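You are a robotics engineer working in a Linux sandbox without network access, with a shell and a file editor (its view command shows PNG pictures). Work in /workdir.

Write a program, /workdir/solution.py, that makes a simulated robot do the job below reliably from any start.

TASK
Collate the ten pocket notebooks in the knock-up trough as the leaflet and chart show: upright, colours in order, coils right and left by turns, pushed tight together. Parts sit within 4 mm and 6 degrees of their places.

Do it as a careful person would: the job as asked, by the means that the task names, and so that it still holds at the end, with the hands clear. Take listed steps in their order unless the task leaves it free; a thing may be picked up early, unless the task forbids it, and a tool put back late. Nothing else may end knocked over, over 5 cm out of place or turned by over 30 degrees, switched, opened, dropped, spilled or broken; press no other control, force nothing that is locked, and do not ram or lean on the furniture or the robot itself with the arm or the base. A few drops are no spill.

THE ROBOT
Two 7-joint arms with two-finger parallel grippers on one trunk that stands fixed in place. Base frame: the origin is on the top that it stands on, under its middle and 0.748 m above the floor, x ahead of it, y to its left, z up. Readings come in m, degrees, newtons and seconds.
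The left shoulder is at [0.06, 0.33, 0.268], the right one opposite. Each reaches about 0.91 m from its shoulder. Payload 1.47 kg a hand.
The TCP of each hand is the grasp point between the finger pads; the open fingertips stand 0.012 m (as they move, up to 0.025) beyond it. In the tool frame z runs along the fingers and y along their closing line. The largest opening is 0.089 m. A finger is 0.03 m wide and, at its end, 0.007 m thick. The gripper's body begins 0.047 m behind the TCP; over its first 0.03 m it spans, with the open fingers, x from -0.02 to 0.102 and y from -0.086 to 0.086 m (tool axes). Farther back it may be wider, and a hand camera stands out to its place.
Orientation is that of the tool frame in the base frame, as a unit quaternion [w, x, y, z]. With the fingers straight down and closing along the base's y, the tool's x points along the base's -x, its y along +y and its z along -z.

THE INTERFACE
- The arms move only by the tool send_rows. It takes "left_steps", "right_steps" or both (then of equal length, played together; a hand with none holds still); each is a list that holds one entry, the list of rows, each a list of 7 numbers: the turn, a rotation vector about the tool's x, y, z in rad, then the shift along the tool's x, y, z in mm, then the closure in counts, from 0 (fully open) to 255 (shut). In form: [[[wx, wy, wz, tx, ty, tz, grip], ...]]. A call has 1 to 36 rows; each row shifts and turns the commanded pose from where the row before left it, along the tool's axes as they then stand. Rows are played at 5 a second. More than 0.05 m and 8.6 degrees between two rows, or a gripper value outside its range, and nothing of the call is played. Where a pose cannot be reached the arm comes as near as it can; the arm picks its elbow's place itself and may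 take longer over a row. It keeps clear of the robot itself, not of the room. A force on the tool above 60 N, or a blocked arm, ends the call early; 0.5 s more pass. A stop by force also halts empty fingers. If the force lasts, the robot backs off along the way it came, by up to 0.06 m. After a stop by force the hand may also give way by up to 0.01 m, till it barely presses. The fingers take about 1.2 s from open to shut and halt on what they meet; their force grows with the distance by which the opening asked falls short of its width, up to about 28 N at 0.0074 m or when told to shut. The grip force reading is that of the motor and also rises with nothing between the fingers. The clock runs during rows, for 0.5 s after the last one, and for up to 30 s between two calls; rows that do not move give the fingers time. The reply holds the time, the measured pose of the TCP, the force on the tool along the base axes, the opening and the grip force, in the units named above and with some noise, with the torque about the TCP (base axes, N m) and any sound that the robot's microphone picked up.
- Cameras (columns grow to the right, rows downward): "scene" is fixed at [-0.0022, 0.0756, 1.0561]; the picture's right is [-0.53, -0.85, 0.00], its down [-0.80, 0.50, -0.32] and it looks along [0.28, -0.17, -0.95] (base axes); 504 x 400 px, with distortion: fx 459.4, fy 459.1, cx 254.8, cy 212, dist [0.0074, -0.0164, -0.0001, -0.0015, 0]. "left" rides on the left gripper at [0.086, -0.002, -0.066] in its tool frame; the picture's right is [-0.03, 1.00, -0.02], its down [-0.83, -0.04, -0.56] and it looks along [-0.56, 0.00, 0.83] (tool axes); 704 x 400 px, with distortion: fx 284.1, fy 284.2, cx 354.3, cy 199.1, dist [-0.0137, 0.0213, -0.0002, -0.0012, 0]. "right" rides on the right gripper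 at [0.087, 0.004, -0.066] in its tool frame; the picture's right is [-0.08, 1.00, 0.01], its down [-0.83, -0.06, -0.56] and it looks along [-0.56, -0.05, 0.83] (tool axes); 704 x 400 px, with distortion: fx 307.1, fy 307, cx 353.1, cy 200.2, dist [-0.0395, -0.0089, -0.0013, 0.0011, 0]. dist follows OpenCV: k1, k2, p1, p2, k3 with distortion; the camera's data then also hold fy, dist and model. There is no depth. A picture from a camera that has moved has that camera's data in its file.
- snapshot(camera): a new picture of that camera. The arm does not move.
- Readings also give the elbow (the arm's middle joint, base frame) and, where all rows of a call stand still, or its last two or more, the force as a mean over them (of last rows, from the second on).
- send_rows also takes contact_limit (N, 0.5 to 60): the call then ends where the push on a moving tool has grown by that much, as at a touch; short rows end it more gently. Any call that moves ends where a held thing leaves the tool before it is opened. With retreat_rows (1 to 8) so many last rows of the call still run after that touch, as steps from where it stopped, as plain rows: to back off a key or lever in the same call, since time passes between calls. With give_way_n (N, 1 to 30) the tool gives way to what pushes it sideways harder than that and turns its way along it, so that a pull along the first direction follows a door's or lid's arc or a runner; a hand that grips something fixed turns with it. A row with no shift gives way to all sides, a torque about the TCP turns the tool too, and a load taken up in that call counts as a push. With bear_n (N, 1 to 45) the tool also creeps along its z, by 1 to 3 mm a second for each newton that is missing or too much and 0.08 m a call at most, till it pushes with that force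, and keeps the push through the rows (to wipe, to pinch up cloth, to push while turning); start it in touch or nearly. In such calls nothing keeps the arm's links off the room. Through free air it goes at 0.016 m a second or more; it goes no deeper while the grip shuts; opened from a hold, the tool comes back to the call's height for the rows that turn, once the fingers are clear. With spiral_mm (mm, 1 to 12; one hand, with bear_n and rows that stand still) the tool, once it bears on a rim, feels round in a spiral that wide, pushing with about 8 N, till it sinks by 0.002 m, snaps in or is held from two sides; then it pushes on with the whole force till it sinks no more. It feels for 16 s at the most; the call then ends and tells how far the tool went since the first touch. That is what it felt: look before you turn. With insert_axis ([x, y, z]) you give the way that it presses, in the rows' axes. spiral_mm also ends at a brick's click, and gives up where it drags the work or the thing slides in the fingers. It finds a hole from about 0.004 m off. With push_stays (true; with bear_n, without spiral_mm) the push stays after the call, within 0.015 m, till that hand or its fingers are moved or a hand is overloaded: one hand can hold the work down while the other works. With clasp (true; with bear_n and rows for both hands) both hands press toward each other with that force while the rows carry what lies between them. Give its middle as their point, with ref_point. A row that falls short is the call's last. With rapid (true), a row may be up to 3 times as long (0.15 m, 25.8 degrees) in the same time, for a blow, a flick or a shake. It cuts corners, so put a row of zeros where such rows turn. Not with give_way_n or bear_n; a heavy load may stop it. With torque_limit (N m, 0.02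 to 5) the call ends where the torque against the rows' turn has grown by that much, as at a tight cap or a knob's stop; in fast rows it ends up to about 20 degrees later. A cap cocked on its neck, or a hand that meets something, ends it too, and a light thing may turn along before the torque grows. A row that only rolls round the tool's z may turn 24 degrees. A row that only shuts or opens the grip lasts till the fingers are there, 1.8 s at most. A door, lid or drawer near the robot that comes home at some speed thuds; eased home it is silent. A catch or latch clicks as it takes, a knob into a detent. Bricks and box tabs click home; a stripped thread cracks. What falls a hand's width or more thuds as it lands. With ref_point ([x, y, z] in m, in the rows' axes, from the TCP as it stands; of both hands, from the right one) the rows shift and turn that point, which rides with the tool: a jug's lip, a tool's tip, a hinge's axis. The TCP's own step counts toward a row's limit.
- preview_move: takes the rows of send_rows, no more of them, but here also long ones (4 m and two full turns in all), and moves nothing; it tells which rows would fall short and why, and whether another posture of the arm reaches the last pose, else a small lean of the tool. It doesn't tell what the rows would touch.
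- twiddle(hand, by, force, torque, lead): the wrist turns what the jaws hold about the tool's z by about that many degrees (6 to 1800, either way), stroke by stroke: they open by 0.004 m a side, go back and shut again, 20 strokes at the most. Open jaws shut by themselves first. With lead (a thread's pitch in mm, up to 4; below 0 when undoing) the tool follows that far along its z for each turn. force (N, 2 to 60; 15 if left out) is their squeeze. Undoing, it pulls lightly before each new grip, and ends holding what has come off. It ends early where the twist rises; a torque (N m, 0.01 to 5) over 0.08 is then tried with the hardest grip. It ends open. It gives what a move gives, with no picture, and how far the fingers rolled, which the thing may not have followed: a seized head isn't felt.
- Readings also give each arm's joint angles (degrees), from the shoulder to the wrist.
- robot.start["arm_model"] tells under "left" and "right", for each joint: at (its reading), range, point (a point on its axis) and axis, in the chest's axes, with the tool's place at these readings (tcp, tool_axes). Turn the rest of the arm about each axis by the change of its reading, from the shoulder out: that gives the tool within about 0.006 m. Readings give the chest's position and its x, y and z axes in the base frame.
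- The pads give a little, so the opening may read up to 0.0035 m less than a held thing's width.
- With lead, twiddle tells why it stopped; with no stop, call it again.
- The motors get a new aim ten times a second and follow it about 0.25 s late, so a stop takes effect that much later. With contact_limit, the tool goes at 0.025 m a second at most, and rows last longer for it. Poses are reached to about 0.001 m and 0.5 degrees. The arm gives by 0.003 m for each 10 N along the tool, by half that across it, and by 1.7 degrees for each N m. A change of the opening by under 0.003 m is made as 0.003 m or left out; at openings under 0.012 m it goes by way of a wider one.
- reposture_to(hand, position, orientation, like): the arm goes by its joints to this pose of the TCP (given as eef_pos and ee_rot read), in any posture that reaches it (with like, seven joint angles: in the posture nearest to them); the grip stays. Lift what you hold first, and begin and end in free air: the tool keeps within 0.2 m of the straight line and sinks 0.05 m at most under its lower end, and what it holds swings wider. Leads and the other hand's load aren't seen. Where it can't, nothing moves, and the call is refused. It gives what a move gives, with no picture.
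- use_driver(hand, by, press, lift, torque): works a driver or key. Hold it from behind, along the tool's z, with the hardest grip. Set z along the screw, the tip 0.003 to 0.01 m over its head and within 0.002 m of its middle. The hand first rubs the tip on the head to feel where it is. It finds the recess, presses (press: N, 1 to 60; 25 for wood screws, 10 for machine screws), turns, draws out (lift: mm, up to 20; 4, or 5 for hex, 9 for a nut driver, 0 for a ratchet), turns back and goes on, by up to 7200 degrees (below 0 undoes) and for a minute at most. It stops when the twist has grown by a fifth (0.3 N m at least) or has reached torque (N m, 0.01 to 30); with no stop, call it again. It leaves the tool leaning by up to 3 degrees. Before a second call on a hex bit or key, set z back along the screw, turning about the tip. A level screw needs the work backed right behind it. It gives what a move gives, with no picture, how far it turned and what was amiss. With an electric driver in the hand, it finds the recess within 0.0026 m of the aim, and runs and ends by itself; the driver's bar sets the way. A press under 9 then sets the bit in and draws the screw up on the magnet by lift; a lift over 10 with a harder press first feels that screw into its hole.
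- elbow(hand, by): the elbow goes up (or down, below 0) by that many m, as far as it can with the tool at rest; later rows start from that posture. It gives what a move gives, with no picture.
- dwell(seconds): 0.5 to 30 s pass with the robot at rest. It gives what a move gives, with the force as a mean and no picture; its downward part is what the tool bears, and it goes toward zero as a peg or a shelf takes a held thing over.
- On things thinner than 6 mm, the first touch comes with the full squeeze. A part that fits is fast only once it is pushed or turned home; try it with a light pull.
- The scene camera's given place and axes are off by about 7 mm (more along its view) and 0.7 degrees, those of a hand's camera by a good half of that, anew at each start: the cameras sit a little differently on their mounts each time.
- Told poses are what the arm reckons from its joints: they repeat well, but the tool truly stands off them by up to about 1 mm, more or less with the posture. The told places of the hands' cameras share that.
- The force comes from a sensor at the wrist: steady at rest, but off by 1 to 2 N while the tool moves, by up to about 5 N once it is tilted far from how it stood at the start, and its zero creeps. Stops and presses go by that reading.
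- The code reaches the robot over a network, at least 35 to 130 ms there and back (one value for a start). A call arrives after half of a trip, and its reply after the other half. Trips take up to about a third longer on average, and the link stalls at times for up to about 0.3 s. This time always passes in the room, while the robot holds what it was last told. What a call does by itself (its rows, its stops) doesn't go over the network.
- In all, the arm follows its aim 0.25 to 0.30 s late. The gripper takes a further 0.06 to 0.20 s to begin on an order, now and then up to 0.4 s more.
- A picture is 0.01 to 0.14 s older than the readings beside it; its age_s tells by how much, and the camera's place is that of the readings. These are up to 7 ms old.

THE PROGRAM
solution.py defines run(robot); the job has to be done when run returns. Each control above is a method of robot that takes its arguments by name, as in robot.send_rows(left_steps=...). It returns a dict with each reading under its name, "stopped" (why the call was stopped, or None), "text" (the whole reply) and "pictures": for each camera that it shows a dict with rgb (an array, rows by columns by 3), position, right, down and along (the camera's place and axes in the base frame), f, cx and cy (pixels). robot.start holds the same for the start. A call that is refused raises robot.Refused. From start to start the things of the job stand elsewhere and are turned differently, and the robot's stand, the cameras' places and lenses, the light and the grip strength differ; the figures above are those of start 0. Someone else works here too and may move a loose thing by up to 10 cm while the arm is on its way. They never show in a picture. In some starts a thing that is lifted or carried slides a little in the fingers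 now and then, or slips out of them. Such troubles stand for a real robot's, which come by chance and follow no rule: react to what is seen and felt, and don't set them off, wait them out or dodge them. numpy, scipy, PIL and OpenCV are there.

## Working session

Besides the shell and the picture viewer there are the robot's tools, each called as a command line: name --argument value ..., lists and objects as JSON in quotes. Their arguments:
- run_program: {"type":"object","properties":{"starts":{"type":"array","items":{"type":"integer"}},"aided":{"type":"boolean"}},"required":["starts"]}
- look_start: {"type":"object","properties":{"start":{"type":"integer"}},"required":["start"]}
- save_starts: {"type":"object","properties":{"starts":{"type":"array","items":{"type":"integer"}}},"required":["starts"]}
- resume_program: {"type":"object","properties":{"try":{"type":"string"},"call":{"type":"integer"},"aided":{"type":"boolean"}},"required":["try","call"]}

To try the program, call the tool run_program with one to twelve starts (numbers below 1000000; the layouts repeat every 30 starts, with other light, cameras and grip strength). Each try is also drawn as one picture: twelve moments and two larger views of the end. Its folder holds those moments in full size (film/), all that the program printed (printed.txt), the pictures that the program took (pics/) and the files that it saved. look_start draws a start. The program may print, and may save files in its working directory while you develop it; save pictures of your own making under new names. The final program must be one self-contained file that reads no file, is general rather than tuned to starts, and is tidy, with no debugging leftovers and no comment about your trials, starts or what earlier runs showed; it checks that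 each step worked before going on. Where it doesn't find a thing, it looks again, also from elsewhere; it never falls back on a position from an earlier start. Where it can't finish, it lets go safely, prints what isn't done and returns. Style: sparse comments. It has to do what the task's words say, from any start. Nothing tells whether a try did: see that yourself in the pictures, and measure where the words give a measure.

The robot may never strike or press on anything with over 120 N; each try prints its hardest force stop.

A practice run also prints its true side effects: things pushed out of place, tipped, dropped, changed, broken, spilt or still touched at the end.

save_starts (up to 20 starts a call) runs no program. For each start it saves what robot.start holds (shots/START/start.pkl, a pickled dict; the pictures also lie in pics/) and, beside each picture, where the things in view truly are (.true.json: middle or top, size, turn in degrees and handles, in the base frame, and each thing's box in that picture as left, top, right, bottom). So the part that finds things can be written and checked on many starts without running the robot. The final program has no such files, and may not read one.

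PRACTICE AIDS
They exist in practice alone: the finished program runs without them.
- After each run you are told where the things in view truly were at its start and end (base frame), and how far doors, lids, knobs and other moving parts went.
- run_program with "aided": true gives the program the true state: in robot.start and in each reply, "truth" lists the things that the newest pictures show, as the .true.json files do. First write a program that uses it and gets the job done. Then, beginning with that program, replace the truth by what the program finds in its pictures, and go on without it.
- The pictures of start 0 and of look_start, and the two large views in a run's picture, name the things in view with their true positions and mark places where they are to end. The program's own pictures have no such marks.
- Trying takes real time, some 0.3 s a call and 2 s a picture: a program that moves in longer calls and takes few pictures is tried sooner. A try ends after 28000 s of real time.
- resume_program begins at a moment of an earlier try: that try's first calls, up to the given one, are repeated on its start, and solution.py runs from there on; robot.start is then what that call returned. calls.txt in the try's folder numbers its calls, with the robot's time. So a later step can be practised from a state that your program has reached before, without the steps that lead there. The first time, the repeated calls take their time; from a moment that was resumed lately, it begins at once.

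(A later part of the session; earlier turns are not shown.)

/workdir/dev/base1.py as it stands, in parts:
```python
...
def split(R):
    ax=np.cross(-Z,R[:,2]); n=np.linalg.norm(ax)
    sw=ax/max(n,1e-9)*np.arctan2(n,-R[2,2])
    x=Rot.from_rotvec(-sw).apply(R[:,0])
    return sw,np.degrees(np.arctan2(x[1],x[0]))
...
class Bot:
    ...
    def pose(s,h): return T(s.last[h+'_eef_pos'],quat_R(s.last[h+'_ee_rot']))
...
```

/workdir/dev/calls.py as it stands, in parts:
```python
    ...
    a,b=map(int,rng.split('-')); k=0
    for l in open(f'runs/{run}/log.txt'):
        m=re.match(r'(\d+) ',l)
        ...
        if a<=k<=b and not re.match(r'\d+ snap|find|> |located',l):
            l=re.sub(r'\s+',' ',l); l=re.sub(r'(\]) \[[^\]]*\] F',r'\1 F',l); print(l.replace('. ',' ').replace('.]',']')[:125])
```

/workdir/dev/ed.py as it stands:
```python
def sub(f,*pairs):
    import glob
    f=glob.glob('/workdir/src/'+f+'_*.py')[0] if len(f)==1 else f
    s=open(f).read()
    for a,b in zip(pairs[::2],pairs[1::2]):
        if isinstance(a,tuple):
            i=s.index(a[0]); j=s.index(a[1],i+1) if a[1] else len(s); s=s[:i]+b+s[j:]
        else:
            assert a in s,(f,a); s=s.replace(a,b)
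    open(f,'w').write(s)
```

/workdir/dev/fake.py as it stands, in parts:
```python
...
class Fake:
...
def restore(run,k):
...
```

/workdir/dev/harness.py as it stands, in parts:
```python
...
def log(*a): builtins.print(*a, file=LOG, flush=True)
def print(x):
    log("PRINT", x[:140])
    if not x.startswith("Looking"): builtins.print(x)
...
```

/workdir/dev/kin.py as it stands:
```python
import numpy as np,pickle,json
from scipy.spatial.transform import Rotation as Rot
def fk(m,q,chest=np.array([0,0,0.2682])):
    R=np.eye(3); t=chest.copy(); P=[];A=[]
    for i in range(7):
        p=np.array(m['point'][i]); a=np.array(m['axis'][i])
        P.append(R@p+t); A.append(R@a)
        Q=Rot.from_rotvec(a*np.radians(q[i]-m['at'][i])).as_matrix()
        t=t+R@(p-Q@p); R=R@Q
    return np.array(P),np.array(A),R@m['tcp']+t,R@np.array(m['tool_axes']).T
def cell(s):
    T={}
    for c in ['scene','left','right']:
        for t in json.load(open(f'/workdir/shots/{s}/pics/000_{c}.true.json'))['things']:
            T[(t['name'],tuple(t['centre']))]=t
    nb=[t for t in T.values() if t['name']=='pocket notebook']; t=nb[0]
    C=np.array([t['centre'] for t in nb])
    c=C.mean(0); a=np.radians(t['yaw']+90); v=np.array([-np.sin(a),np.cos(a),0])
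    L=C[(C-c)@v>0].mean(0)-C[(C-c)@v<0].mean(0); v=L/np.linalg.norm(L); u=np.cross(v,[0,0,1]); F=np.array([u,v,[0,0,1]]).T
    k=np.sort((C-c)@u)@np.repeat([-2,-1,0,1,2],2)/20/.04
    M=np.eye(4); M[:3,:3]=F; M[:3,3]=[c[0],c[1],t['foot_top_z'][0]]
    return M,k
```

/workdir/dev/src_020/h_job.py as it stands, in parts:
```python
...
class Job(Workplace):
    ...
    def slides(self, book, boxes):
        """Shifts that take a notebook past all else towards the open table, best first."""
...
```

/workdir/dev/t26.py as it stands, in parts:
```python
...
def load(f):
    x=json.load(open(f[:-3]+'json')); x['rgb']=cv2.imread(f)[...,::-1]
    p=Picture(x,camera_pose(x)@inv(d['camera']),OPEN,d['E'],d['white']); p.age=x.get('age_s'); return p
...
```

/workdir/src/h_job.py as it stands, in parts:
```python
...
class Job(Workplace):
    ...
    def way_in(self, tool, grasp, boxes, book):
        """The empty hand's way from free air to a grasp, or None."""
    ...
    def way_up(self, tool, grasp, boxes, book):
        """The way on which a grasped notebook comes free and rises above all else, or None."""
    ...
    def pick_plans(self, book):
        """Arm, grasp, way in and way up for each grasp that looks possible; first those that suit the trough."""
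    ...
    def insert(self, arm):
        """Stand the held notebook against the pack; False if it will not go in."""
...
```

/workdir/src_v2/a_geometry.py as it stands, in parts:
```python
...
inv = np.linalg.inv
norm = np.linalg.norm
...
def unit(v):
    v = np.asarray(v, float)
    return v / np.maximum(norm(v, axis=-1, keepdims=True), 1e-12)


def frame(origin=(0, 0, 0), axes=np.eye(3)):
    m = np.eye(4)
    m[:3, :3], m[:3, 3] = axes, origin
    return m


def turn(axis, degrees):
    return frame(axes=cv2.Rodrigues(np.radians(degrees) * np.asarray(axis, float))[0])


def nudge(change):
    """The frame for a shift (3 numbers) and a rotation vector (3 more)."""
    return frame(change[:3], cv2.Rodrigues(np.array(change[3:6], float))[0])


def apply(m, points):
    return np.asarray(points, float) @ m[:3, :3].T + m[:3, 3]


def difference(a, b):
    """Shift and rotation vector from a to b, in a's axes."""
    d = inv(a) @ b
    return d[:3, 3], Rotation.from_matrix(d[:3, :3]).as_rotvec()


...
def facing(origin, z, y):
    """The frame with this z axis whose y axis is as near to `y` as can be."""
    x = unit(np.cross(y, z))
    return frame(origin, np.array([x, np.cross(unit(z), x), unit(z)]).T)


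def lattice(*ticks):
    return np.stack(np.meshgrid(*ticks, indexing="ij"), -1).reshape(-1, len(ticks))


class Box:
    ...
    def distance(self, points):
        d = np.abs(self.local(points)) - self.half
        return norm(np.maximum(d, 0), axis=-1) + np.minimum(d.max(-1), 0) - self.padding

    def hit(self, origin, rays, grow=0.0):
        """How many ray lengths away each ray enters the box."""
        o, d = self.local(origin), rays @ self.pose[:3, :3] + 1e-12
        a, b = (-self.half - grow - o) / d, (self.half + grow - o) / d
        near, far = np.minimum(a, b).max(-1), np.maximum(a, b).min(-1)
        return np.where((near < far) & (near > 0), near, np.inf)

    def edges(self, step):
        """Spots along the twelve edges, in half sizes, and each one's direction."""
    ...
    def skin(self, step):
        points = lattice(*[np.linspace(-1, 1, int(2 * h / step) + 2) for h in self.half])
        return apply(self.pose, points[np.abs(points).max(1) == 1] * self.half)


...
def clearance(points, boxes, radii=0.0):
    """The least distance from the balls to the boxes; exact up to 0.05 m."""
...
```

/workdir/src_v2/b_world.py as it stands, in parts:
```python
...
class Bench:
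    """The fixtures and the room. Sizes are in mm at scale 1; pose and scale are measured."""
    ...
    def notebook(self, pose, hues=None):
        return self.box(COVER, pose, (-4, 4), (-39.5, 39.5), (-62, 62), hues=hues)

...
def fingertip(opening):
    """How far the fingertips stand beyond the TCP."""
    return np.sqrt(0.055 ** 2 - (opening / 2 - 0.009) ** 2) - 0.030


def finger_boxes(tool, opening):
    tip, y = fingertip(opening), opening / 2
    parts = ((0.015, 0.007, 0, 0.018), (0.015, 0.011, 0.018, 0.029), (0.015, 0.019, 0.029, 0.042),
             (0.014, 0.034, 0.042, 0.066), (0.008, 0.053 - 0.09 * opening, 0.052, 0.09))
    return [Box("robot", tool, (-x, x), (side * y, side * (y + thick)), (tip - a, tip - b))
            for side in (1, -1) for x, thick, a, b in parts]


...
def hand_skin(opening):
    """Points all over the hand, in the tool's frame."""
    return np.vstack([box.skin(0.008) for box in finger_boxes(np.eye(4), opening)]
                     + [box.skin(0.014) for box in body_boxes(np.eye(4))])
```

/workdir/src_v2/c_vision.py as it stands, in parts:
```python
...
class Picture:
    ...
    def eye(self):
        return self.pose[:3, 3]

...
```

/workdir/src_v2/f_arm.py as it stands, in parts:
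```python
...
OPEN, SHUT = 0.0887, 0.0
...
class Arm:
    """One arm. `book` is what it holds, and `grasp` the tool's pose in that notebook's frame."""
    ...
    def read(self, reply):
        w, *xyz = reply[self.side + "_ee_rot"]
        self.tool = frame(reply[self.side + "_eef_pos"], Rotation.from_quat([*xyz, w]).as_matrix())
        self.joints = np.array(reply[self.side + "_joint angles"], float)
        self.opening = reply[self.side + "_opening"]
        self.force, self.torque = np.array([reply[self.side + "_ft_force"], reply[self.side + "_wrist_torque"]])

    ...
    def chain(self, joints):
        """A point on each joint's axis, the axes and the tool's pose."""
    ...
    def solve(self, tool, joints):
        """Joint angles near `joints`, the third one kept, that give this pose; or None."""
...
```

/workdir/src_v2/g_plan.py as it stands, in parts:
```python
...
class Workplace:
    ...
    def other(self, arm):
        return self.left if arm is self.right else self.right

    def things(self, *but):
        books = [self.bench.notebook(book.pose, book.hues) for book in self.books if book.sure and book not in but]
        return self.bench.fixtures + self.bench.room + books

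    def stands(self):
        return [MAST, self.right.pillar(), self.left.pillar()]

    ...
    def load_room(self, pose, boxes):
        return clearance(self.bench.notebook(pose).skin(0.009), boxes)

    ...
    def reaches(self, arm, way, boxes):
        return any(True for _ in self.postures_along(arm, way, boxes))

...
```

View /workdir/v/a.png

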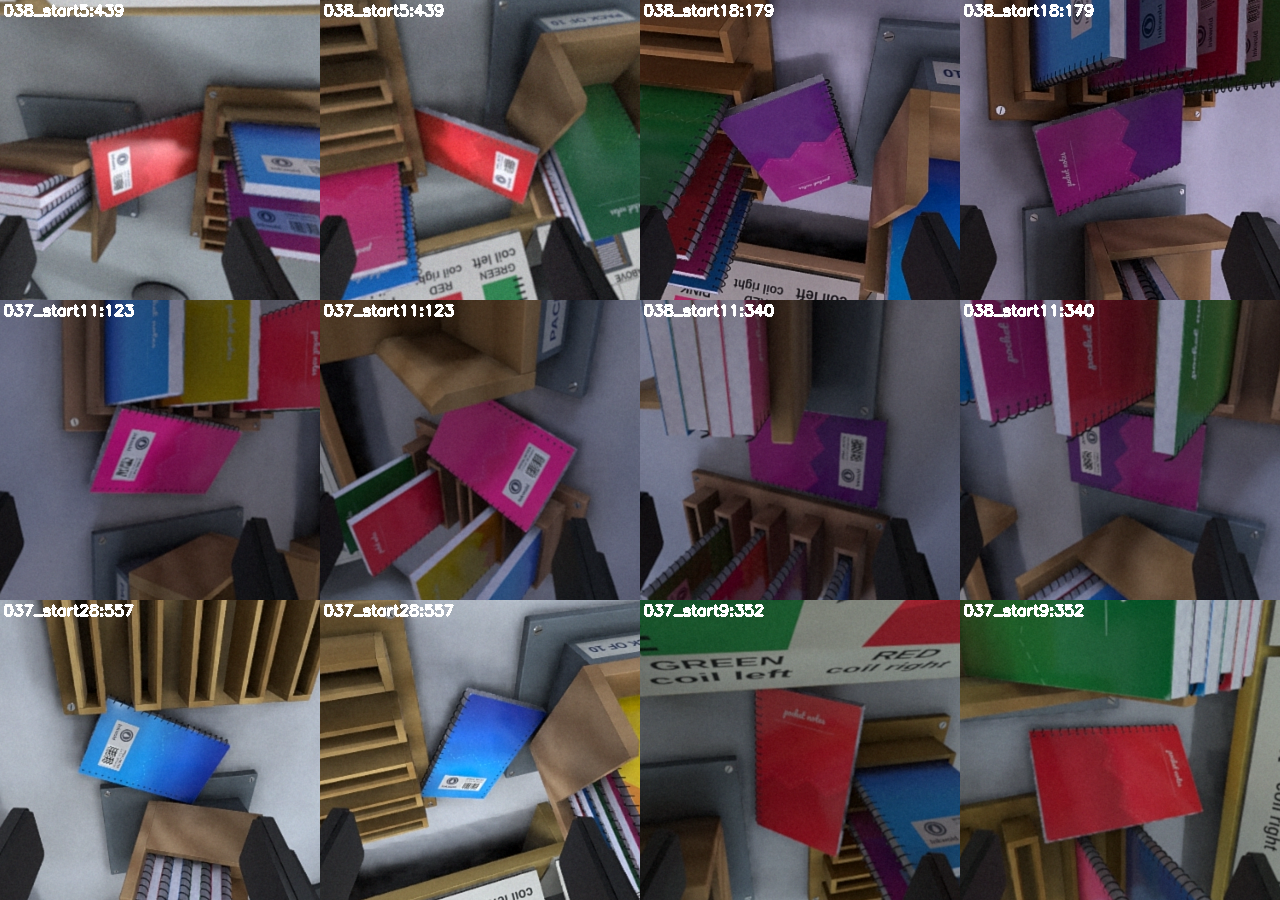

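```bash
cd /workdir && cat > /tmp/a.py <<'E'
import sys; sys.path.insert(0,'/workdir/dev')
from fake import *
for run,k in (('038_start5',439),('038_start5',451),('038_start5',488),('037_start0',291),('038_start16',150)):
    j=restore(run,k); b=next(b for b in j.books if b.astray and b not in j.pack); B=inv(j.bench.pose)
    arm,g,wi,wu=next(j.pick_plans(b)); T=B@wi[2]
    L=open(f'runs/{run}/log.txt').read().split('\n'); i=next(i for i,l in enumerate(L) if l.startswith('> grip') and int(l.split()[2])>=k)
    print(run,k,'scale',round(j.bench.scale,3),arm.side,round(g.cost,1),'tcp',T[:3,3]*1000,'z',T[:3,2],'x',T[:3,0],'in book',g.tool[:3,3]*1000,g.tool[:3,2])
    for l in L[i:i+4]: print('   ',re.sub(r'(\]) \[[^\]]*\] F',r'\1 F',re.sub(r'\s+',' ',l))[:90])
    pts=apply(wi[2],hand_skin(round(g.opening,3)))
    for n,box in enumerate(j.things(b)):
        d=box.distance(pts)
        if d.min()<.006: print('     near',n,box.kind,round(d.min()*1000,1),apply(B,pts[d.argmin()])*1000,apply(inv(wi[2]),pts[d.argmin()])*1000)
E
python3 /tmp/a.py
```

```text
038_start5 439 scale 0.985 right 4.9 tcp [ 43.4 -76.5  64. ] z [-0.   0.5 -0.9] x [-0.   0.9  0.5] in book [ 8.2  0.  33.9] [-1.   0.  -0.3]
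    > grip 441 right (np.float64(4.9), np.float64(0.078))
    442 send_r r 995.7 [ 43. -98. 104.] F [2.0, 1.0, -0.9] o 0.0888 
    443 send_r r 998.0 [ 44. -81. 76.] F [1.8, 0.4, 2.6] o 0.0888 and): the force on the tool 
    444 send_r r 999.5 [ 43. -104. 117.] F [2.1, 0.8, -0.8] o 0.0888 
     near 30 cover 4.4 [ 43.3 -39.9 142.5] [ 70.   0. -51.]
     near 35 cover 2.9 [ 31.3 -39.9 142.5] [ 70. -12. -51.]
     near 36 cover 1.1 [ 31.3 -39.9 142.5] [ 70. -12. -51.]
     near 37 cover 1.4 [  33.2 -172.4  113.6] [-60.  -11.  -89.7]
038_start5 451 scale 0.985 right 4.8 tcp [  43.3 -101.2   43.6] z [-0. -0. -1.] x [ 0. -1.  0.] in book [10.5  0.   2. ] [-0.7  0.  -0.7]
    > grip 454 right (np.float64(4.8), np.float64(0.078))
    455 send_r r 1029.7 [ 44. -100. 89.] F [0.8, 0.3, 0.1] o 0.0888 
    456 send_r r 1032.2 [ 43. -100. 55.] F [1.2, 0.1, 1.6] o 0.0888 and): the force on the too
    457 send_r r 1033.6 [ 44. -102. 104.] F [1.0, 0.1, -0.1] o 0.0888 
     near 30 cover 1.1 [ 43.5 -40.  132.5] [-60.    0.  -89.7]
     near 32 cover 1.2 [ 65.5 -40.1 118.7] [-60. -22. -76.]
     near 33 cover 1.2 [ 54.5 -40.1 118.7] [-60. -11. -76.]
     near 34 cover 1.0 [ 54.5 -40.  132.4] [-60.  -11.  -89.7]
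     near 35 cover 1.1 [ 32.5 -40.  132.5] [-60.   11.  -89.7]
     near 36 cover 1.3 [ 21.5 -40.1 132.6] [-60.   22.  -89.7]
     near 37 cover 1.2 [  43.9 -170.5   95.5] [ 70.  -0. -51.]
     near 38 cover 5.7 [  68.2 -222.1  120.1] [122. -24. -75.]
038_start5 488 scale 0.985 right 5.0 tcp [ 43.1 -82.2  61.4] z [-0.   0.2 -1. ] x [ 0.  -1.  -0.2] in book [10.1  0.  28.1] [-0.9  0.  -0.5]
    > grip 490 right (np.float64(5.0), np.float64(0.078))
    491 send_r r 1126.6 [ 43. -93. 105.] F [1.9, 0.2, -1.0] o 0.0888 
    492 send_r r 1128.7 [ 44. -86. 80.] F [1.5, 0.9, 1.0] o 0.0888 and): the force on the tool
    493 send_r r 1130.3 [ 42. -97. 135.] F [1.3, 0.6, -0.7] o 0.0888 
     near 37 cover 1.3 [  44.  -162.3   94.3] [ 70.  -0. -51.]
     near 38 cover 5.4 [  68.6 -221.1  116.9] [122. -24. -87.]
037_start0 291 scale 1.022 right 4.8 tcp [ 35.6 -95.9  53.8] z [-0.   0.1 -1. ] x [-0.  -1.  -0.1] in book [ 9.7  0.  11.2] [-0.7  0.  -0.7]
    > grip 295 right (np.float64(4.8), np.float64(0.081))
    296 send_r r 596.9 [ 36. -100. 99.] F [0.1, -0.9, 0.0] o 0.0887 
    297 send_r r 599.2 [ 36. -96. 67.] F [0.0, -1.0, 1.7] o 0.0887 and): the force on the tool
    298 send_r r 600.6 [ 34. -100. 113.] F [-0.3, -0.8, 0.1] o 0.0887 
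     near 30 cover 1.4 [ 46.8 -41.8 134. ] [-60. -11. -76.]
     near 33 cover 1.4 [ 57.8 -41.8 134. ] [-60. -22. -76.]
     near 34 cover 1.7 [ 46.8 -41.8 134. ] [-60. -11. -76.]
     near 35 cover 1.4 [ 35.8 -41.7 134. ] [-60.   0. -76.]
     near 36 cover 1.3 [ 24.8 -41.7 134. ] [-60.  11. -76.]
     near 37 cover 1.5 [  47.4 -223.2  119.5] [122. -12. -75.]
038_start16 150 scale 0.973 left 1.8 tcp [11.1 54.1 96. ] z [ 0.1  0.7 -0.7] x [-0.8  0.4  0.3] in book [ 0.   3.6 70.8] [ 0.  -0.3 -1. ]
    > grip 153 left (np.float64(1.8), np.float64(0.008))
    154 send_r l 308.8 [ 5. 23. 127.] F [-0.5, 0.0, -0.1] o 0.0144 
    155 send_r l 311.3 [ 10. 47. 103.] F [0.5, 0.9, 1.4] o 0.014 nd): the force on the tool ch
    156 send_r l 312.8 [ 3. 17. 141.] F [-0.4, -0.3, -0.1] o 0.0144 
     near 2 wood 1.9 [18.  48.5 73. ] [-15.  -14.5  13. ]
     near 33 cover 3.1 [ 51.9 -26.3 131.5] [-60.  -0. -76.]
```

```bash
cd /workdir && cat > src/g_slide.py <<'E'
# ---------------------------------------------------------------- sliding a notebook

Stroke = collections.namedtuple("Stroke", "tool ahead pressing")
CORNERS = lattice(*[(-1, 1)] * 3)


def contacts(book, rim, poses, halves):
    """Which boxes are near the notebook, and where: index, point, normal and gap, all in its frame."""
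    poses = inv(book.pose) @ poses
    theirs = poses[:, :3, :3].transpose(0, 2, 1)
    axes = unit(np.hstack([theirs * 0 + np.eye(3), theirs] + [theirs @ skew + 1e-9 for skew in SKEWS]))
    offsets = -axes @ poses[:, :3, 3:]
    gaps = (np.abs(offsets) - np.abs(axes @ poses[:, :3, :3]) @ halves[..., None])[..., 0] - np.abs(axes) @ book.half
    for i in np.flatnonzero(gaps.max(1) < 0.006):
        corners, best = apply(poses[i], CORNERS * halves[i]), gaps[i].argmax()
        beyond = np.vstack([np.abs((rim - poses[i, :3, 3]) @ poses[i, :3, :3]) - halves[i],
                            np.abs(corners) - book.half]).max(1)
        points = np.vstack([rim, corners])
        for j in set(np.argmin(beyond + 0.06 * CORNERS @ points.T, 1)):
            yield i, points[j], axes[i, best] * np.sign(offsets[i, best]), gaps[i, best] + beyond[j] - beyond.min()


SKEWS = np.cross(np.eye(3)[:, None], np.eye(3))


def foretell(book, boxes, stroke, length, friction=(0.4, 0.7)):
    """The notebook's pose after every 2 mm of the shut hand's stroke, till it jams.

    In each step it moves as little from a free fall as its contacts and their friction cones allow.
    """
    book, boxes = copy.copy(book), finger_boxes(stroke.tool, SHUT) + boxes
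    poses, halves = np.array([box.pose for box in boxes]), np.array([box.half + box.padding for box in boxes])
    rim = np.vstack([book.edges(0.005)[0], CORNERS]) * book.half
    gyration = np.sqrt((book.half @ book.half - book.half ** 2) / 3)
    step, fall, give = 0.002 * stroke.ahead, 0.004, stroke.pressing * stroke.tool[:3, 2] / 4
    for _ in range(round(length / 0.002)):
        index, points, normals, gaps = (np.repeat(part, 6, 0) for part in zip(*contacts(book, rim, poses, halves)))
        hand, axes = index[:, None] < 10, book.pose[:3, :3]
        tangents = unit(np.cross(normals, np.resize([X, -X, Y, -Y, Z, -Z], normals.shape)))
        cones = normals + np.where(hand, friction[1], friction[0]) * tangents
        on_hand = hand * cones @ axes.T
        rows = np.c_[cones, np.cross(points, cones) / gyration, -on_hand @ give]
        free = fall * np.r_[-axes[2], 0, 0, 0, 4]
        forces = nnls(np.vstack([rows.T, np.eye(len(rows)) / 4]), np.r_[np.zeros(7), 4 * (on_hand @ step - gaps - rows @ free)])[0]
        if forces @ on_hand @ stroke.ahead > 20 * fall:
            return
        change = free + forces @ rows
        book.pose = book.pose @ nudge(np.r_[change[:3], change[3:6] / gyration])
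        poses[:10, :3, 3] += step + change[6] * give
        yield book.pose


E
python3 - <<'E'
import sys; sys.path.insert(0,'/workdir/dev')
from ed import sub
sub('a','import functools\n','import copy\nimport functools\n','import linear_sum_assignment','import linear_sum_assignment, nnls')
E
ls src; python3 -c "import scipy,numpy,sys; print(scipy.__version__,numpy.__version__,sys.version)"
cat > dev/t30.py <<'E'
from fake import *
# gather logged slides
S=[]
for f in sorted(glob.glob('runs/03[4-9]*/log.txt')+glob.glob('runs/04*/log.txt')):
    run=f.split('/')[1]; L=open(f).read().split('\n')
    for i,l in enumerate(L):
        if l.startswith('> slide'): k=int(l.split()[2])
        if l.startswith('drag'):
            mv=[x for x in L[i+1:i+6] if re.match(r'\d+ send',x)][:2]
            loc=next((n for n in range(i,len(L)) if L[n].startswith('located')),None)
            if loc is None or len(mv)<2: continue
            k2=int(next(x for x in L[loc:] if x.startswith('> ')).split()[2]); bi=int(L[loc].split()[1])
            if not os.path.exists(f'runs/{run}/k{k2}.pkl'): continue
            d=pickle.load(open(f'runs/{run}/k{k}.pkl','rb')); d2=pickle.load(open(f'runs/{run}/k{k2}.pkl','rb'))
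            r=Fake.__new__(Fake); r.start=pickle.load(open(f'runs/{run}/start.pkl','rb')); arm=Arm(r,'right' if mv[0].split()[2]=='r' else 'left')
            g=[[np.array(v.split(),float) for v in re.findall(r'\[([^\]]*)\]',m)[:2]] for m in mv]
            T=arm.chain(g[0][1])[2]; T[:3,3]=apply(d['bench'][0],g[0][0]/1000)
            v=np.array(re.search(r'\[(.*)\]',l)[1].split(),float)/1000
            S.append(dict(run=run,k=k,d=d,bi=bi,after=d2['books'][bi][0],tool=T,shift=d['bench'][0][:3,:3]@v,pressing='True' in l,went=norm((g[1][0]-g[0][0])[:2])))
pickle.dump(S,open('dev/slides.pkl','wb')); print(len(S))
E
cat > dev/t31.py <<'E'
from lib import *
import time
S=pickle.load(open('dev/slides.pkl','rb'))
def ev(fr,show=False):
    E=[];t=time.time();n=0
    for s in S:
        B=Bench(*s['d']['bench']); P=s['d']['books'][s['bi']][0]
        boxes=B.fixtures+B.room+[B.notebook(b[0]) for i,b in enumerate(s['d']['books']) if i!=s['bi']]
        Q=[P]+list(foretell(B.notebook(P),boxes,Stroke(s['tool'],unit(s['shift']),s['pressing']),norm(s['shift']),fr)); n+=len(Q)
        def dist(a,b):
            A,C=B.notebook(a).skin(1),B.notebook(b).skin(1); return norm(A[:,None]-C,axis=2).min(1).mean()*1000
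        E.append((dist(Q[-1],s['after']),dist(frame(s['shift'])@P,s['after']),s['pressing']))
        if show and E[-1][0]>12: print(s['run'],s['k'],'d' if s['pressing'] else 'p','len',round(norm(s['shift'])*1000),'went',round(s['went']),'sim',2*len(Q)-2,'moved',round(dist(P,s['after'])),'sim',round(dist(P,Q[-1])),'err',round(E[-1][0]))
    E=np.array(E); print(fr,'push',E[E[:,2]==0,:2].mean(0),np.median(E[E[:,2]==0,:2],0),'drag',E[E[:,2]==1,:2].mean(0),np.median(E[E[:,2]==1,:2],0),'ms/step',round((time.time()-t)/n*1000,2))
ev((.4,.7),True)
for fr in ((.3,.5),(.3,.7),(.5,.7),(.5,.9),(.6,.9),(.6,.75)): ev(fr)
E
python3 dev/t30.py && python3 dev/t31.py
```

```text
a_geometry.py
b_world.py
c_vision.py
d_read.py
e_search.py
f_arm.py
g_plan.py
g_slide.py
h_job.py
1.16.1 2.3.5 3.13.15 (main, Aug  5 2026, 12:25:43) [GCC 15.3.0]
85
034_start21 106 d len 200 went 179 sim 200 moved 135 sim 85 err 53
034_start21 191 p len 130 went 130 sim 130 moved 64 sim 60 err 38
034_start21 204 d len 70 went 67 sim 70 moved 55 sim 36 err 30
037_start0 349 p len 220 went 180 sim 220 moved 102 sim 82 err 43
037_start11 62 d len 20 went 16 sim 20 moved 3 sim 23 err 22
037_start11 81 d len 20 went 20 sim 20 moved 1 sim 12 err 12
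037_start11 102 d len 30 went 29 sim 30 moved 2 sim 25 err 24
037_start11 144 d len 180 went 179 sim 180 moved 37 sim 3 err 38
037_start11 164 d len 130 went 60 sim 130 moved 4 sim 27 err 22
037_start16 78 d len 120 went 120 sim 120 moved 62 sim 62 err 25
037_start18 49 d len 60 went 55 sim 60 moved 34 sim 48 err 27
037_start18 682 d len 50 went 44 sim 50 moved 17 sim 27 err 16
037_start22 82 p len 150 went 151 sim 150 moved 68 sim 75 err 34
037_start22 129 p len 80 went 80 sim 80 moved 60 sim 63 err 17
037_start22 336 d len 61 went 51 sim 60 moved 52 sim 4 err 48
037_start22 381 d len 90 went 90 sim 90 moved 61 sim 65 err 31
037_start26 58 d len 20 went 18 sim 20 moved 2 sim 25 err 24
037_start26 77 d len 20 went 21 sim 20 moved 2 sim 27 err 25
037_start26 139 d len 16 went 13 sim 16 moved 0 sim 13 err 13
037_start26 176 d len 20 went 12 sim 20 moved 0 sim 15 err 14
037_start26 200 d len 30 went 23 sim 30 moved 1 sim 24 err 23
037_start26 222 d len 20 went 19 sim 20 moved 2 sim 27 err 26
037_start26 268 d len 20 went 19 sim 20 moved 1 sim 14 err 14
037_start26 317 d len 20 went 18 sim 20 moved 0 sim 16 err 16
037_start28 116 p len 160 went 159 sim 160 moved 78 sim 83 err 24
037_start28 254 p len 70 went 70 sim 70 moved 28 sim 29 err 13
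037_start28 483 p len 230 went 181 sim 230 moved 30 sim 63 err 47
037_start3 102 d len 200 went 179 sim 200 moved 128 sim 86 err 47
037_start3 347 p len 220 went 181 sim 220 moved 126 sim 92 err 45
037_start3 431 d len 240 went 180 sim 240 moved 122 sim 40 err 83
037_start9 326 d len 20 went 14 sim 20 moved 6 sim 23 err 18
038_start0 88 d len 90 went 90 sim 90 moved 65 sim 61 err 31
038_start11 178 p len 90 went 90 sim 90 moved 22 sim 74 err 71
038_start11 315 d len 160 went 16 sim 160 moved 20 sim 5 err 16
038_start22 126 d len 20 went 19 sim 20 moved 21 sim 15 err 13
038_start26 215 p len 70 went 70 sim 70 moved 40 sim 46 err 21
038_start26 241 d len 60 went 63 sim 60 moved 1 sim 31 err 31
038_start5 40 d len 130 went 129 sim 130 moved 70 sim 71 err 49
038_start5 329 d len 80 went 70 sim 80 moved 57 sim 12 err 46
038_start5 350 d len 140 went 141 sim 140 moved 80 sim 62 err 35
038_start5 537 p len 220 went 179 sim 220 moved 129 sim 89 err 47
(0.4, 0.7) push [15.3 32.7] [ 7.5 12.8] drag [20.4 24.4] [14.3 19. ] ms/step 0.69
(0.3, 0.5) push [12.4 32.7] [ 5.8 12.8] drag [21.9 24.4] [12.4 19. ] ms/step 0.68
(0.3, 0.7) push [12.2 32.7] [ 5.4 12.8] drag [20.3 24.4] [18.8 19. ] ms/step 0.67
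(0.5, 0.7) push [16.5 32.7] [ 7.7 12.8] drag [21.5 24.4] [12.7 19. ] ms/step 0.71
(0.5, 0.9) push [19.  32.7] [ 8.1 12.8] drag [20.2 24.4] [16.9 19. ] ms/step 0.62
(0.6, 0.9) push [21.7 32.7] [ 8.1 12.8] drag [20.9 24.4] [13. 19.] ms/step 0.66
(0.6, 0.75) push [21.  32.7] [ 7.9 12.8] drag [22.  24.4] [13.8 19. ] ms/step 0.66
```

```bash
cd /workdir && cat > dev/t31.py <<'E'
from lib import *
import time
S=pickle.load(open('dev/slides.pkl','rb'))
def xyy(B,P):
    P=inv(B.pose)@P; return f'({P[0,3]*1e3:.0f},{P[1,3]*1e3:.0f},{P[2,3]*1e3:.0f} y{(np.degrees(np.arctan2(P[1,2],P[0,2]))+90)%180-90:.0f})'
def ev(fr,show=None):
    E=[];t=time.time();n=0
    for s in S:
        B=Bench(*s['d']['bench']); P=s['d']['books'][s['bi']][0]
        boxes=B.fixtures+B.room+[B.notebook(b[0]) for i,b in enumerate(s['d']['books']) if i!=s['bi']]
        Q=[P]+list(foretell(B.notebook(P),boxes,Stroke(s['tool'],unit(s['shift']),s['pressing']),norm(s['shift']),fr)); n+=len(Q)
        def dist(a,b):
            A=B.notebook(a).skin(1); return min(norm(A-B.notebook(b@turn(x,180)).skin(1),axis=1).mean() for x in (0*X,X,Y,Z))*1000
        E.append((dist(Q[-1],s['after']),dist(frame(s['shift'])@P,s['after']),s['pressing']))
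        if show is s['pressing'] and E[-1][0]>15: print(s['run'][2:],s['k'],(s['shift']@B.pose[:3,:2]*1000).round(),'went',round(s['went']),2*len(Q)-2,xyy(B,P),'real',xyy(B,s['after']),'sim',xyy(B,Q[-1]),'tilt',round(s['tool'][:3,2]@unit(s['shift']),1))
    E=np.array(E); print(fr,'push',E[E[:,2]==0,:2].mean(0),np.median(E[E[:,2]==0,:2],0),'drag',E[E[:,2]==1,:2].mean(0),np.median(E[E[:,2]==1,:2],0),'ms/step',round((time.time()-t)/n*1000,2))
if __name__=='__main__': ev((.3,.7),False)
E
python3 dev/t31.py
```

```text
4_start21 191 [ -0. 130.] went 130 130 (127,193,-1 y-89) real (130,315,-6 y87) sim (162,288,-6 y53) tilt 0.0
7_start0 349 [-220.    0.] went 180 220 (36,-96,39 y90) real (-104,-64,1 y-59) sim (-119,-76,-1 y-78) tilt -0.0
7_start22 82 [-150.   -0.] went 151 150 (-42,86,-1 y1) real (-121,35,-2 y71) sim (-167,53,-5 y38) tilt -0.0
7_start22 129 [-40. -69.] went 80 80 (-130,28,-7 y78) real (-157,-37,-8 y78) sim (-171,-34,-5 y73) tilt 0.0
7_start28 116 [-160.    0.] went 159 160 (-35,86,1 y1) real (-147,39,-6 y59) sim (-168,51,-5 y41) tilt -0.0
7_start28 483 [-222.   60.] went 181 230 (46,-116,22 y-27) real (27,-103,4 y-26) sim (-16,-100,3 y-25) tilt -0.2
8_start11 178 [-90.  -0.] went 90 90 (-105,140,15 y-38) real (-114,135,0 y-41) sim (-192,136,14 y-36) tilt 0.0
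8_start26 215 [-50.  50.] went 70 70 (-146,140,16 y60) real (-175,177,-2 y28) sim (-183,180,3 y39) tilt -0.0
(0.3, 0.7) push [13.6 42.4] [ 5.6 13.1] drag [21.5 28.5] [20.6 19.3] ms/step 0.62
```

```bash
cd /workdir && cat > src/g_slide.py <<'E'
# ---------------------------------------------------------------- sliding a notebook

Stroke = collections.namedtuple("Stroke", "tool ahead length pressing")
Outcome = collections.namedtuple("Outcome", "worth stroke pose")
CORNERS = lattice(*[(-1, 1)] * 3)
CROSSES = np.cross(np.eye(3)[:, None], np.eye(3))


def contacts(book, rim, poses, halves):
    """Which boxes are near the notebook, and where: index, point, normal and gap, all in its frame."""
    poses = inv(book.pose) @ poses
    theirs = poses[:, :3, :3].transpose(0, 2, 1)
    axes = unit(np.hstack([0 * theirs + np.eye(3), theirs] + [theirs @ cross + 1e-9 for cross in CROSSES]))
    offsets = -axes @ poses[:, :3, 3:]
    gaps = (np.abs(offsets) - np.abs(axes @ poses[:, :3, :3]) @ halves[..., None])[..., 0] - np.abs(axes) @ book.half
    for i in np.flatnonzero(gaps.max(1) < 0.006):
        corners, best = apply(poses[i], CORNERS * halves[i]), gaps[i].argmax()
        points = np.vstack([rim, corners])
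        beyond = np.vstack([np.abs(apply(inv(poses[i]), rim)) - halves[i], np.abs(corners) - book.half]).max(1)
        for j in set(np.argmin(beyond + 0.06 * CORNERS @ points.T, 1)):
            yield i, points[j], axes[i, best] * np.sign(offsets[i, best]), gaps[i, best] + beyond[j] - beyond.min()


def foretell(book, boxes, stroke, friction=0.3):
    """The notebook's pose after every 2 mm of the shut hand's stroke, till it jams.

    In each step it departs as little from a free fall as its contacts' friction cones allow.
    """
    book, fingers = copy.copy(book), finger_boxes(stroke.tool, SHUT)
    poses, halves = map(np.array, zip(*[(box.pose, box.half + box.padding) for box in fingers + boxes]))
    rim = np.vstack([book.edges(0.005)[0], CORNERS]) * book.half
    gyration = np.sqrt((book.half @ book.half - book.half ** 2) / 3)
    step, fall, give = 0.002 * stroke.ahead, 0.004, stroke.pressing * stroke.tool[:3, 2] / 4
    for _ in range(round(stroke.length / 0.002)):
        near = list(contacts(book, rim, poses, halves)) or [(0, X, X, 1)]
        index, points, normals, gaps = (np.repeat(part, 6, 0) for part in zip(*near))
        is_finger, axes = index[:, None] < len(fingers), book.pose[:3, :3]
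        tangents = unit(np.cross(normals, np.resize([X, -X, Y, -Y, Z, -Z], normals.shape)))
        cones = normals + np.where(is_finger, 0.6, friction) * tangents
        on_hand = is_finger * cones @ axes.T
        rows = np.c_[cones, np.cross(points, cones) / gyration, -on_hand @ give]
        free = fall * np.r_[-axes[2], 0, 0, 0, 4]
        overlaps = on_hand @ step - gaps - rows @ free
        forces = nnls(np.vstack([rows.T, np.eye(len(rows)) / 4]), np.r_[np.zeros(7), 4 * overlaps], maxiter=9999)[0]
        if forces @ on_hand @ stroke.ahead > 20 * fall:
            return
        change = free + forces @ rows
        book.pose = book.pose @ nudge(np.r_[change[:3], change[3:6] / gyration])
        poses[:len(fingers), :3, 3] += step + change[6] * give
        yield book.pose


class Grid:
    """Which cells of 3 mm about the bench are taken by the boxes."""

    def __init__(self, bench, boxes):
        cells = bench.pose @ frame((-0.42, -0.48, -10 * bench.mm - 0.0015), 0.003 * np.eye(3))
        self.to_cells, self.taken = inv(cells), np.zeros((250, 320, 80), bool)
        i, j, k = np.indices(self.taken.shape, np.float32, sparse=True)
        for box in boxes:
            rows = np.float32((inv(box.pose) @ cells)[:3] / (box.half[:, None] + box.padding + 0.001))
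            self.taken |= np.all([np.abs(a * i + d + b * j + c * k) < 1 for a, b, c, d in rows], 0)

    def fitting(self, tools, opening):
        """Those of the tool's poses at which the hand seems to have room."""
        for stride in (41, 5):
            cells = (self.to_cells @ tools)[:, :3] @ np.insert(hand_skin(opening)[::stride], 3, 1, 1).T
            index = np.ravel_multi_index(np.int32(cells + 0.5).swapaxes(0, 1), self.taken.shape, "clip")
            tools = tools[~self.taken.take(index).any(1)]
        return tools


class Rehearsal:
    """Tries strokes on a model of the notebook, to find one after which it can be grasped."""

    def __init__(self, bench, boxes, grasps, random):
        self.bench, self.boxes, self.random = bench, boxes, random
        self.grid = Grid(bench, boxes)
        self.grasps = np.array([grasp.tool for grasp in grasps if grasp.width == bench.wide])
        angles = lattice(range(-45, 46, 15), range(135, 226, 15), range(0, 360, 15))
        self.hands = np.array([frame(axes=bench.pose[:3, :3] @ axes)
                               for axes in Rotation.from_euler("XYZ", angles, degrees=True).as_matrix()])

    def worth(self, pose):
        """Rises from 0 to 1 with the number of grasps across the width that have room."""
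        x, y, _ = apply(inv(self.bench.pose), pose[:3, 3])
        tools = pose @ self.grasps
        count = len(self.grid.fitting(tools[tools[:, 2, 2] < -0.5], OPEN)) * (x > -0.22 and abs(y) < 0.38)
        return count / (count + 8)

    def any_stroke(self, book):
        """A push or a drag at a random spot, with the hand turned so that it has room to go far; or None."""
        random, floor = self.random, self.bench.pose[2, 3] + 0.003
        pressing = random.random() < 0.2
        ahead = -(self.bench.pose @ turn(Z, 15 * max(random.integers(-6, 24), 0)))[:3, 0]
        toward = -Z if pressing else ahead
        spot = apply(book.pose, random.uniform(-1, 1, 3) * book.half * (0, 1, 1)) - toward
        spot += toward * (book.hit(spot, toward) - random.uniform(0.004, 0.004 if pressing else 0.012))
        tools = self.hands.copy()
        tips = spot - np.outer(np.abs(toward @ tools[:, :3, :2]) @ (0.015, 0.007), toward)
        if not pressing:
            level = random.choice([floor - 10 * self.bench.mm, floor, spot[2] - 0.008])
            tips[:, 2] = level + np.abs(tools[:, 2, :2]) @ (0.015, 0.007)
        tools[:, :3, 3] = tips - fingertip(SHUT) * tools[:, :3, 2]
        tools, length = self.grid.fitting(tools, SHUT), 0
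        tools = self.grid.fitting(tools @ frame(-0.04 * Z), SHUT) @ frame(0.04 * Z)
        fingers = tools[:, :3] @ np.insert(hand_skin(SHUT)[::5], 3, 1, 1).T
        tools = tools[book.distance(fingers.swapaxes(1, 2)).min(1) > 0.003]
        for distance in np.arange(0.015, random.uniform(0.03, 0.3), 0.015):
            further = frame(-distance * ahead) @ self.grid.fitting(frame(distance * ahead) @ tools, SHUT)
            if not len(further):
                break
            tools, length = further, distance
        return Stroke(min(random.choice(tools, 4), key=lambda tool: tool[2, 2]), ahead, length, pressing) if length else None

    def outcomes(self, pose, count):
        """Where so many random strokes would take the notebook, centimetre by centimetre."""
        book = self.bench.notebook(pose)
        for stroke in filter(None, (self.any_stroke(book) for _ in range(count))):
            last = pose
            for i, end in enumerate(foretell(book, self.boxes, stroke)):
                if i % 5:
                    continue
                if clearance(apply(frame(0.002 * i * stroke.ahead) @ stroke.tool, hand_skin(SHUT)), self.boxes) < 0.002:
                    break
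                if apart(last, end) > 0.003:
                    yield Outcome(self.worth(end), stroke._replace(length=0.002 * i), end)
                elif i > 15:
                    break
                last = end


def apart(a, b):
    """About how far a notebook's corners move from one pose to the other."""
    shift, spin = difference(a, b)
    return np.hypot(norm(shift), 0.06 * norm(spin))


E
cat > dev/t32.py <<'E'
from fake import *
import cProfile,pstats
for run,k in (('037_start11',491),('037_start18',646),('037_start22',508),('037_start26',139),('037_start26',338),('037_start28',557),('037_start9',352),('038_start11',340),('038_start18',179))[:int(sys.argv[1])]:
    j=restore(run,k); b=[b for b in j.books if b.astray and b not in j.pack][-1]
    t=time.time(); R=Rehearsal(j.bench,j.things(b)+j.stands(),j.grasps,np.random.default_rng(0)); t1=time.time()
    if len(sys.argv)>2: cProfile.run('O=list(R.outcomes(b.pose,300))','/tmp/p'); pstats.Stats('/tmp/p').sort_stats('cumtime').print_stats('src',9)
    else: O=list(R.outcomes(b.pose,400))
    H=[o for o in O if o.worth>0]
    print(run,k,'now',round(R.worth(b.pose),2),'t',round(t1-t),round(time.time()-t1),'strokes',len({id(o.stroke.tool) for o in O}),'outcomes',len(O),'hits push',len({id(o.stroke.tool) for o in H if not o.stroke.pressing}),round(max([o.worth for o in H if not o.stroke.pressing]+[0]),2),'drag',len({id(o.stroke.tool) for o in H if o.stroke.pressing}),round(max([o.worth for o in H if o.stroke.pressing]+[0]),2))
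E
python3 dev/t32.py 9; python3 dev/t32.py 1 p | grep src | cut -c1-110
```

```text
037_start11 491 now 0.0 t 1 1 strokes 14 outcomes 31 hits push 0 0 drag 1 0.2
037_start18 646 now 0.2 t 1 5 strokes 62 outcomes 251 hits push 18 0.56 drag 43 0.69
037_start22 508 now 0.27 t 1 2 strokes 25 outcomes 51 hits push 1 0.27 drag 3 0.27
037_start26 139 now 0.38 t 1 1 strokes 11 outcomes 18 hits push 2 0.33 drag 4 0.47
037_start26 338 now 0.0 t 1 1 strokes 6 outcomes 7 hits push 0 0 drag 0 0
037_start28 557 now 0.0 t 1 11 strokes 84 outcomes 610 hits push 29 0.94 drag 9 0.84
037_start9 352 now 0.0 t 1 2 strokes 28 outcomes 77 hits push 0 0 drag 5 0.53
038_start11 340 now 0.0 t 1 3 strokes 15 outcomes 29 hits push 2 0.33 drag 0 0
038_start18 179 now 0.0 t 1 3 strokes 57 outcomes 159 hits push 1 0.11 drag 0 0
   List reduced from 201 to 30 due to restriction <'src'>
       24    0.003    0.000    1.231    0.051 /workdir/src/g_slide.py:116(outcomes)
      301    0.001    0.000    0.461    0.002 /workdir/src/g_slide.py:119(<genexpr>)
      300    0.048    0.000    0.460    0.002 /workdir/src/g_slide.py:91(any_stroke)
      115    0.011    0.000    0.439    0.004 /workdir/src/a_geometry.py:119(clearance)
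     8181    0.083    0.000    0.429    0.000 /workdir/src/a_geometry.py:83(distance)
     1044    0.236    0.000    0.360    0.000 /workdir/src/g_slide.py:64(fitting)
      393    0.032    0.000    0.302    0.001 /workdir/src/g_slide.py:24(foretell)
     2639    0.045    0.000    0.114    0.000 /workdir/src/g_slide.py:9(contacts)
     8481    0.041    0.000    0.041    0.000 /workdir/src/a_geometry.py:80(local)
```

```bash
cd /workdir && cat > dev/t33.py <<'E'
from fake import *
for a in sys.argv[1:]:
    run,k=a.split(':'); j=restore(run,int(k)); b=[b for b in j.books if b.astray and b not in j.pack][-1]; boxes=j.things(b)+j.stands(); B=inv(j.bench.pose)
    G=Grid(j.bench,boxes); print(a,'rest',round(j.load_room(b.pose,boxes)*1000,1))
    for g in j.grasps:
        T=b.pose@g.tool
        if g.width>.05 and T[2,2]<-.5 and len(G.fitting(T[None],OPEN)):
            pts=apply(T,np.vstack([hand_skin(round(g.opening,3)),hand_skin(round(g.width,3))])); d=[box.distance(pts).min() for box in boxes]; n=np.argmin(d)
            wi=j.way_in(T,g,boxes,b); wu=j.way_up(T,g,boxes,b)
            print('  ',round(g.cost,1),((B@T)[:3,3]*1000).round(),(B@T)[:3,2],'room',round(d[n]*1000,1),n,boxes[n].kind,(apply(inv(T),pts[boxes[n].distance(pts).argmin()])*1000).round(),bool(wi),bool(wu),[j.reaches(x,[T],j.things(b)) for x in (j.right,j.left)])
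E
python3 dev/t33.py 037_start18:646 037_start22:508 037_start26:139
```

```text
037_start18:646 rest -1.3
   5.3 [ 114. -113.   20.] [-0.1 -0.4 -0.9] room -1.4 18 table [-15.  47.  15.] False False [False, False]
   5.8 [ 114. -113.   21.] [-0.1 -0.4 -0.9] room -0.9 38 cover [122.  24. -99.] False False [False, False]
037_start22:508 rest -2.4
   4.7 [ 101. -130.   10.] [ 0.1  0.1 -1. ] room -3.6 38 cover [  38.  -41. -107.] False False [False, False]
   5.7 [ 102. -129.   20.] [ 0.1  0.1 -1. ] room -1.3 38 cover [ 38. -41. -94.] False False [False, False]
   6.3 [ 102. -129.   21.] [ 0.1  0.1 -1. ] room -1.3 38 cover [ 38. -41. -94.] False False [False, False]
037_start26:139 rest -0.3
   5.2 [65. 88. 15.] [-0.4 -0.1 -0.9] room -3.0 19 steel [ -8. -41.  15.] False False [True, True]
   6.0 [75. 93. 24.] [-0.4 -0.1 -0.9] room -3.3 22 boards [-60. -22. -76.] False False [True, True]
   6.2 [66. 88. 25.] [-0.4 -0.1 -0.9] room 3.9 33 cover [-29.  54. -68.] False False [True, True]
   6.5 [76. 93. 25.] [-0.4 -0.1 -0.9] room -2.5 22 boards [-60. -22. -76.] False False [True, True]
   6.7 [67. 88. 26.] [-0.4 -0.1 -0.9] room 3.9 33 cover [-29.  54. -68.] False False [True, True]
```

```bash
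cd /workdir && sed -i 's/for stride in (41, 5):/for stride in (41, 7, 1):/' src/g_slide.py && cat > /tmp/a.py <<'E'
import sys; sys.path.insert(0,'/workdir/dev')
from fake import *
j=restore('037_start18',646); print(j.right.limits.T, len(hand_skin(OPEN)), len(j.grasps), j.bench.pose[:3,3]*1000)
def post(s,tool,sw):
    outward = tool[:3, 3] - 0.25 * tool[:3, 2] - s.points[0]
    heading = np.degrees(np.arctan2(outward[1], outward[0])) * s.axes[0, 2]
    seed = np.array([heading - sw, -10, sw, 115, 0, 70, 0])
    wrist = inv(s.chain(seed)[2]) @ tool
    roll = np.degrees(np.arctan2(wrist[1, 0] - wrist[0, 1], wrist[0, 0] + wrist[1, 1]))
    seed[6] = roll * (s.axes[6] @ s.flange[:3, 2])
    return s.solve(tool, seed)
b=[b for b in j.books if b.astray and b not in j.pack][-1]
for z in ((-.1,-.4,-.9),(-.1,-.1,-1),(0.25,0,-1),(.5,0,-.86)):
  for y in (Y,-Y):
    T=j.bench.pose@facing((.114,-.113,.02),z,y)
    for a in (j.right,j.left):
        o=''
        for sw in (0,35,-35,70,-70):
            q=post(a,T,sw); o+=' | none' if q is None else f' | j7 {q[6]:.0f} j2 {q[1]:.0f} c {a.clearance(q,j.things(b))*1000:.0f}'
        print(z,'cam x',round((inv(j.bench.pose)@T)[0,0]),a.side[0],o)
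E
python3 /tmp/a.py; python3 dev/t33.py 037_start18:667 037_start18:682 037_start18:729
```

```text
[[-167. -112. -167.    5. -167.  -91. -167.]
 [ 167.  114.  167.  173.  167.  174.  167.]] 1406 1628 [249.7 -16.1   9. ]
(-0.1, -0.4, -0.9) cam x -1 r  | j7 -132 j2 18 c 13 | j7 -122 j2 23 c 13 | j7 -144 j2 22 c 13 | j7 -106 j2 46 c 13 | none
(-0.1, -0.4, -0.9) cam x -1 l  | j7 -167 j2 26 c 13 | j7 -135 j2 31 c 13 | none | j7 -77 j2 66 c 13 | none
(-0.1, -0.4, -0.9) cam x 1 r  | j7 48 j2 18 c 13 | j7 58 j2 23 c 13 | j7 36 j2 22 c 13 | j7 74 j2 46 c 13 | j7 6 j2 49 c 13
(-0.1, -0.4, -0.9) cam x 1 l  | j7 13 j2 26 c 13 | j7 45 j2 31 c 13 | j7 3 j2 32 c 13 | j7 103 j2 66 c 13 | j7 0 j2 57 c 13
(-0.1, -0.1, -1) cam x -1 r  | j7 -150 j2 11 c 39 | j7 -140 j2 14 c 39 | j7 -160 j2 14 c 39 | j7 -118 j2 35 c 39 | none
(-0.1, -0.1, -1) cam x -1 l  | j7 -130 j2 30 c 39 | j7 -108 j2 35 c 39 | j7 -148 j2 36 c 39 | j7 -83 j2 63 c 39 | j7 -162 j2 60 c 39
(-0.1, -0.1, -1) cam x 1 r  | j7 30 j2 11 c 39 | j7 40 j2 14 c 39 | j7 20 j2 14 c 39 | j7 62 j2 35 c 39 | j7 -4 j2 35 c 39
(-0.1, -0.1, -1) cam x 1 l  | j7 50 j2 30 c 39 | j7 72 j2 35 c 39 | j7 32 j2 36 c 39 | j7 97 j2 62 c 39 | j7 18 j2 60 c 39
(0.25, 0, -1) cam x -1 r  | j7 -121 j2 6 c 30 | j7 -111 j2 8 c 30 | j7 -133 j2 6 c 30 | j7 -97 j2 21 c 30 | j7 165 j2 27 c 30
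(0.25, 0, -1) cam x -1 l  | j7 -94 j2 28 c 30 | j7 -78 j2 34 c 30 | j7 -119 j2 34 c 30 | j7 -66 j2 59 c 30 | j7 -150 j2 63 c 30
(0.25, 0, -1) cam x 1 r  | j7 59 j2 6 c 30 | j7 69 j2 8 c 30 | j7 47 j2 6 c 30 | j7 83 j2 21 c 30 | j7 -15 j2 27 c 30
(0.25, 0, -1) cam x 1 l  | j7 86 j2 28 c 30 | j7 102 j2 34 c 30 | j7 61 j2 34 c 30 | j7 114 j2 59 c 30 | j7 30 j2 63 c 30
(0.5, 0, -0.86) cam x -1 r  | j7 -46 j2 7 c 23 | j7 -50 j2 8 c 23 | j7 -41 j2 9 c 23 | j7 -57 j2 17 c 23 | none
(0.5, 0, -0.86) cam x -1 l  | j7 -65 j2 29 c 23 | j7 -57 j2 34 c 23 | j7 -83 j2 34 c 17 | j7 -54 j2 59 c 23 | j7 -140 j2 70 c 19
(0.5, 0, -0.86) cam x 1 r  | j7 134 j2 7 c 23 | j7 130 j2 8 c 23 | j7 139 j2 9 c 23 | j7 123 j2 17 c 23 | none
(0.5, 0, -0.86) cam x 1 l  | j7 115 j2 29 c 23 | j7 123 j2 34 c 23 | j7 97 j2 34 c 17 | j7 126 j2 59 c 23 | j7 40 j2 70 c 19
037_start18:667 rest -1.4
   5.3 [ 114. -112.   13.] [-0.  -0.2 -1. ] room 0.2 18 table [-15.  47.  15.] False False [True, True]
   5.8 [ 114. -112.   14.] [-0.  -0.2 -1. ] room 1.2 18 table [-15.  47.  15.] True False [True, True]
037_start18:682 rest -2.0
   5.1 [ 113. -112.   12.] [-0.  -0.2 -1. ] room -0.5 18 table [-15.  47.  15.] False False [True, True]
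   5.6 [ 113. -112.   13.] [-0.  -0.2 -1. ] room 0.5 18 table [-15.  47.  15.] False False [True, True]
037_start18:729 rest -2.0
```

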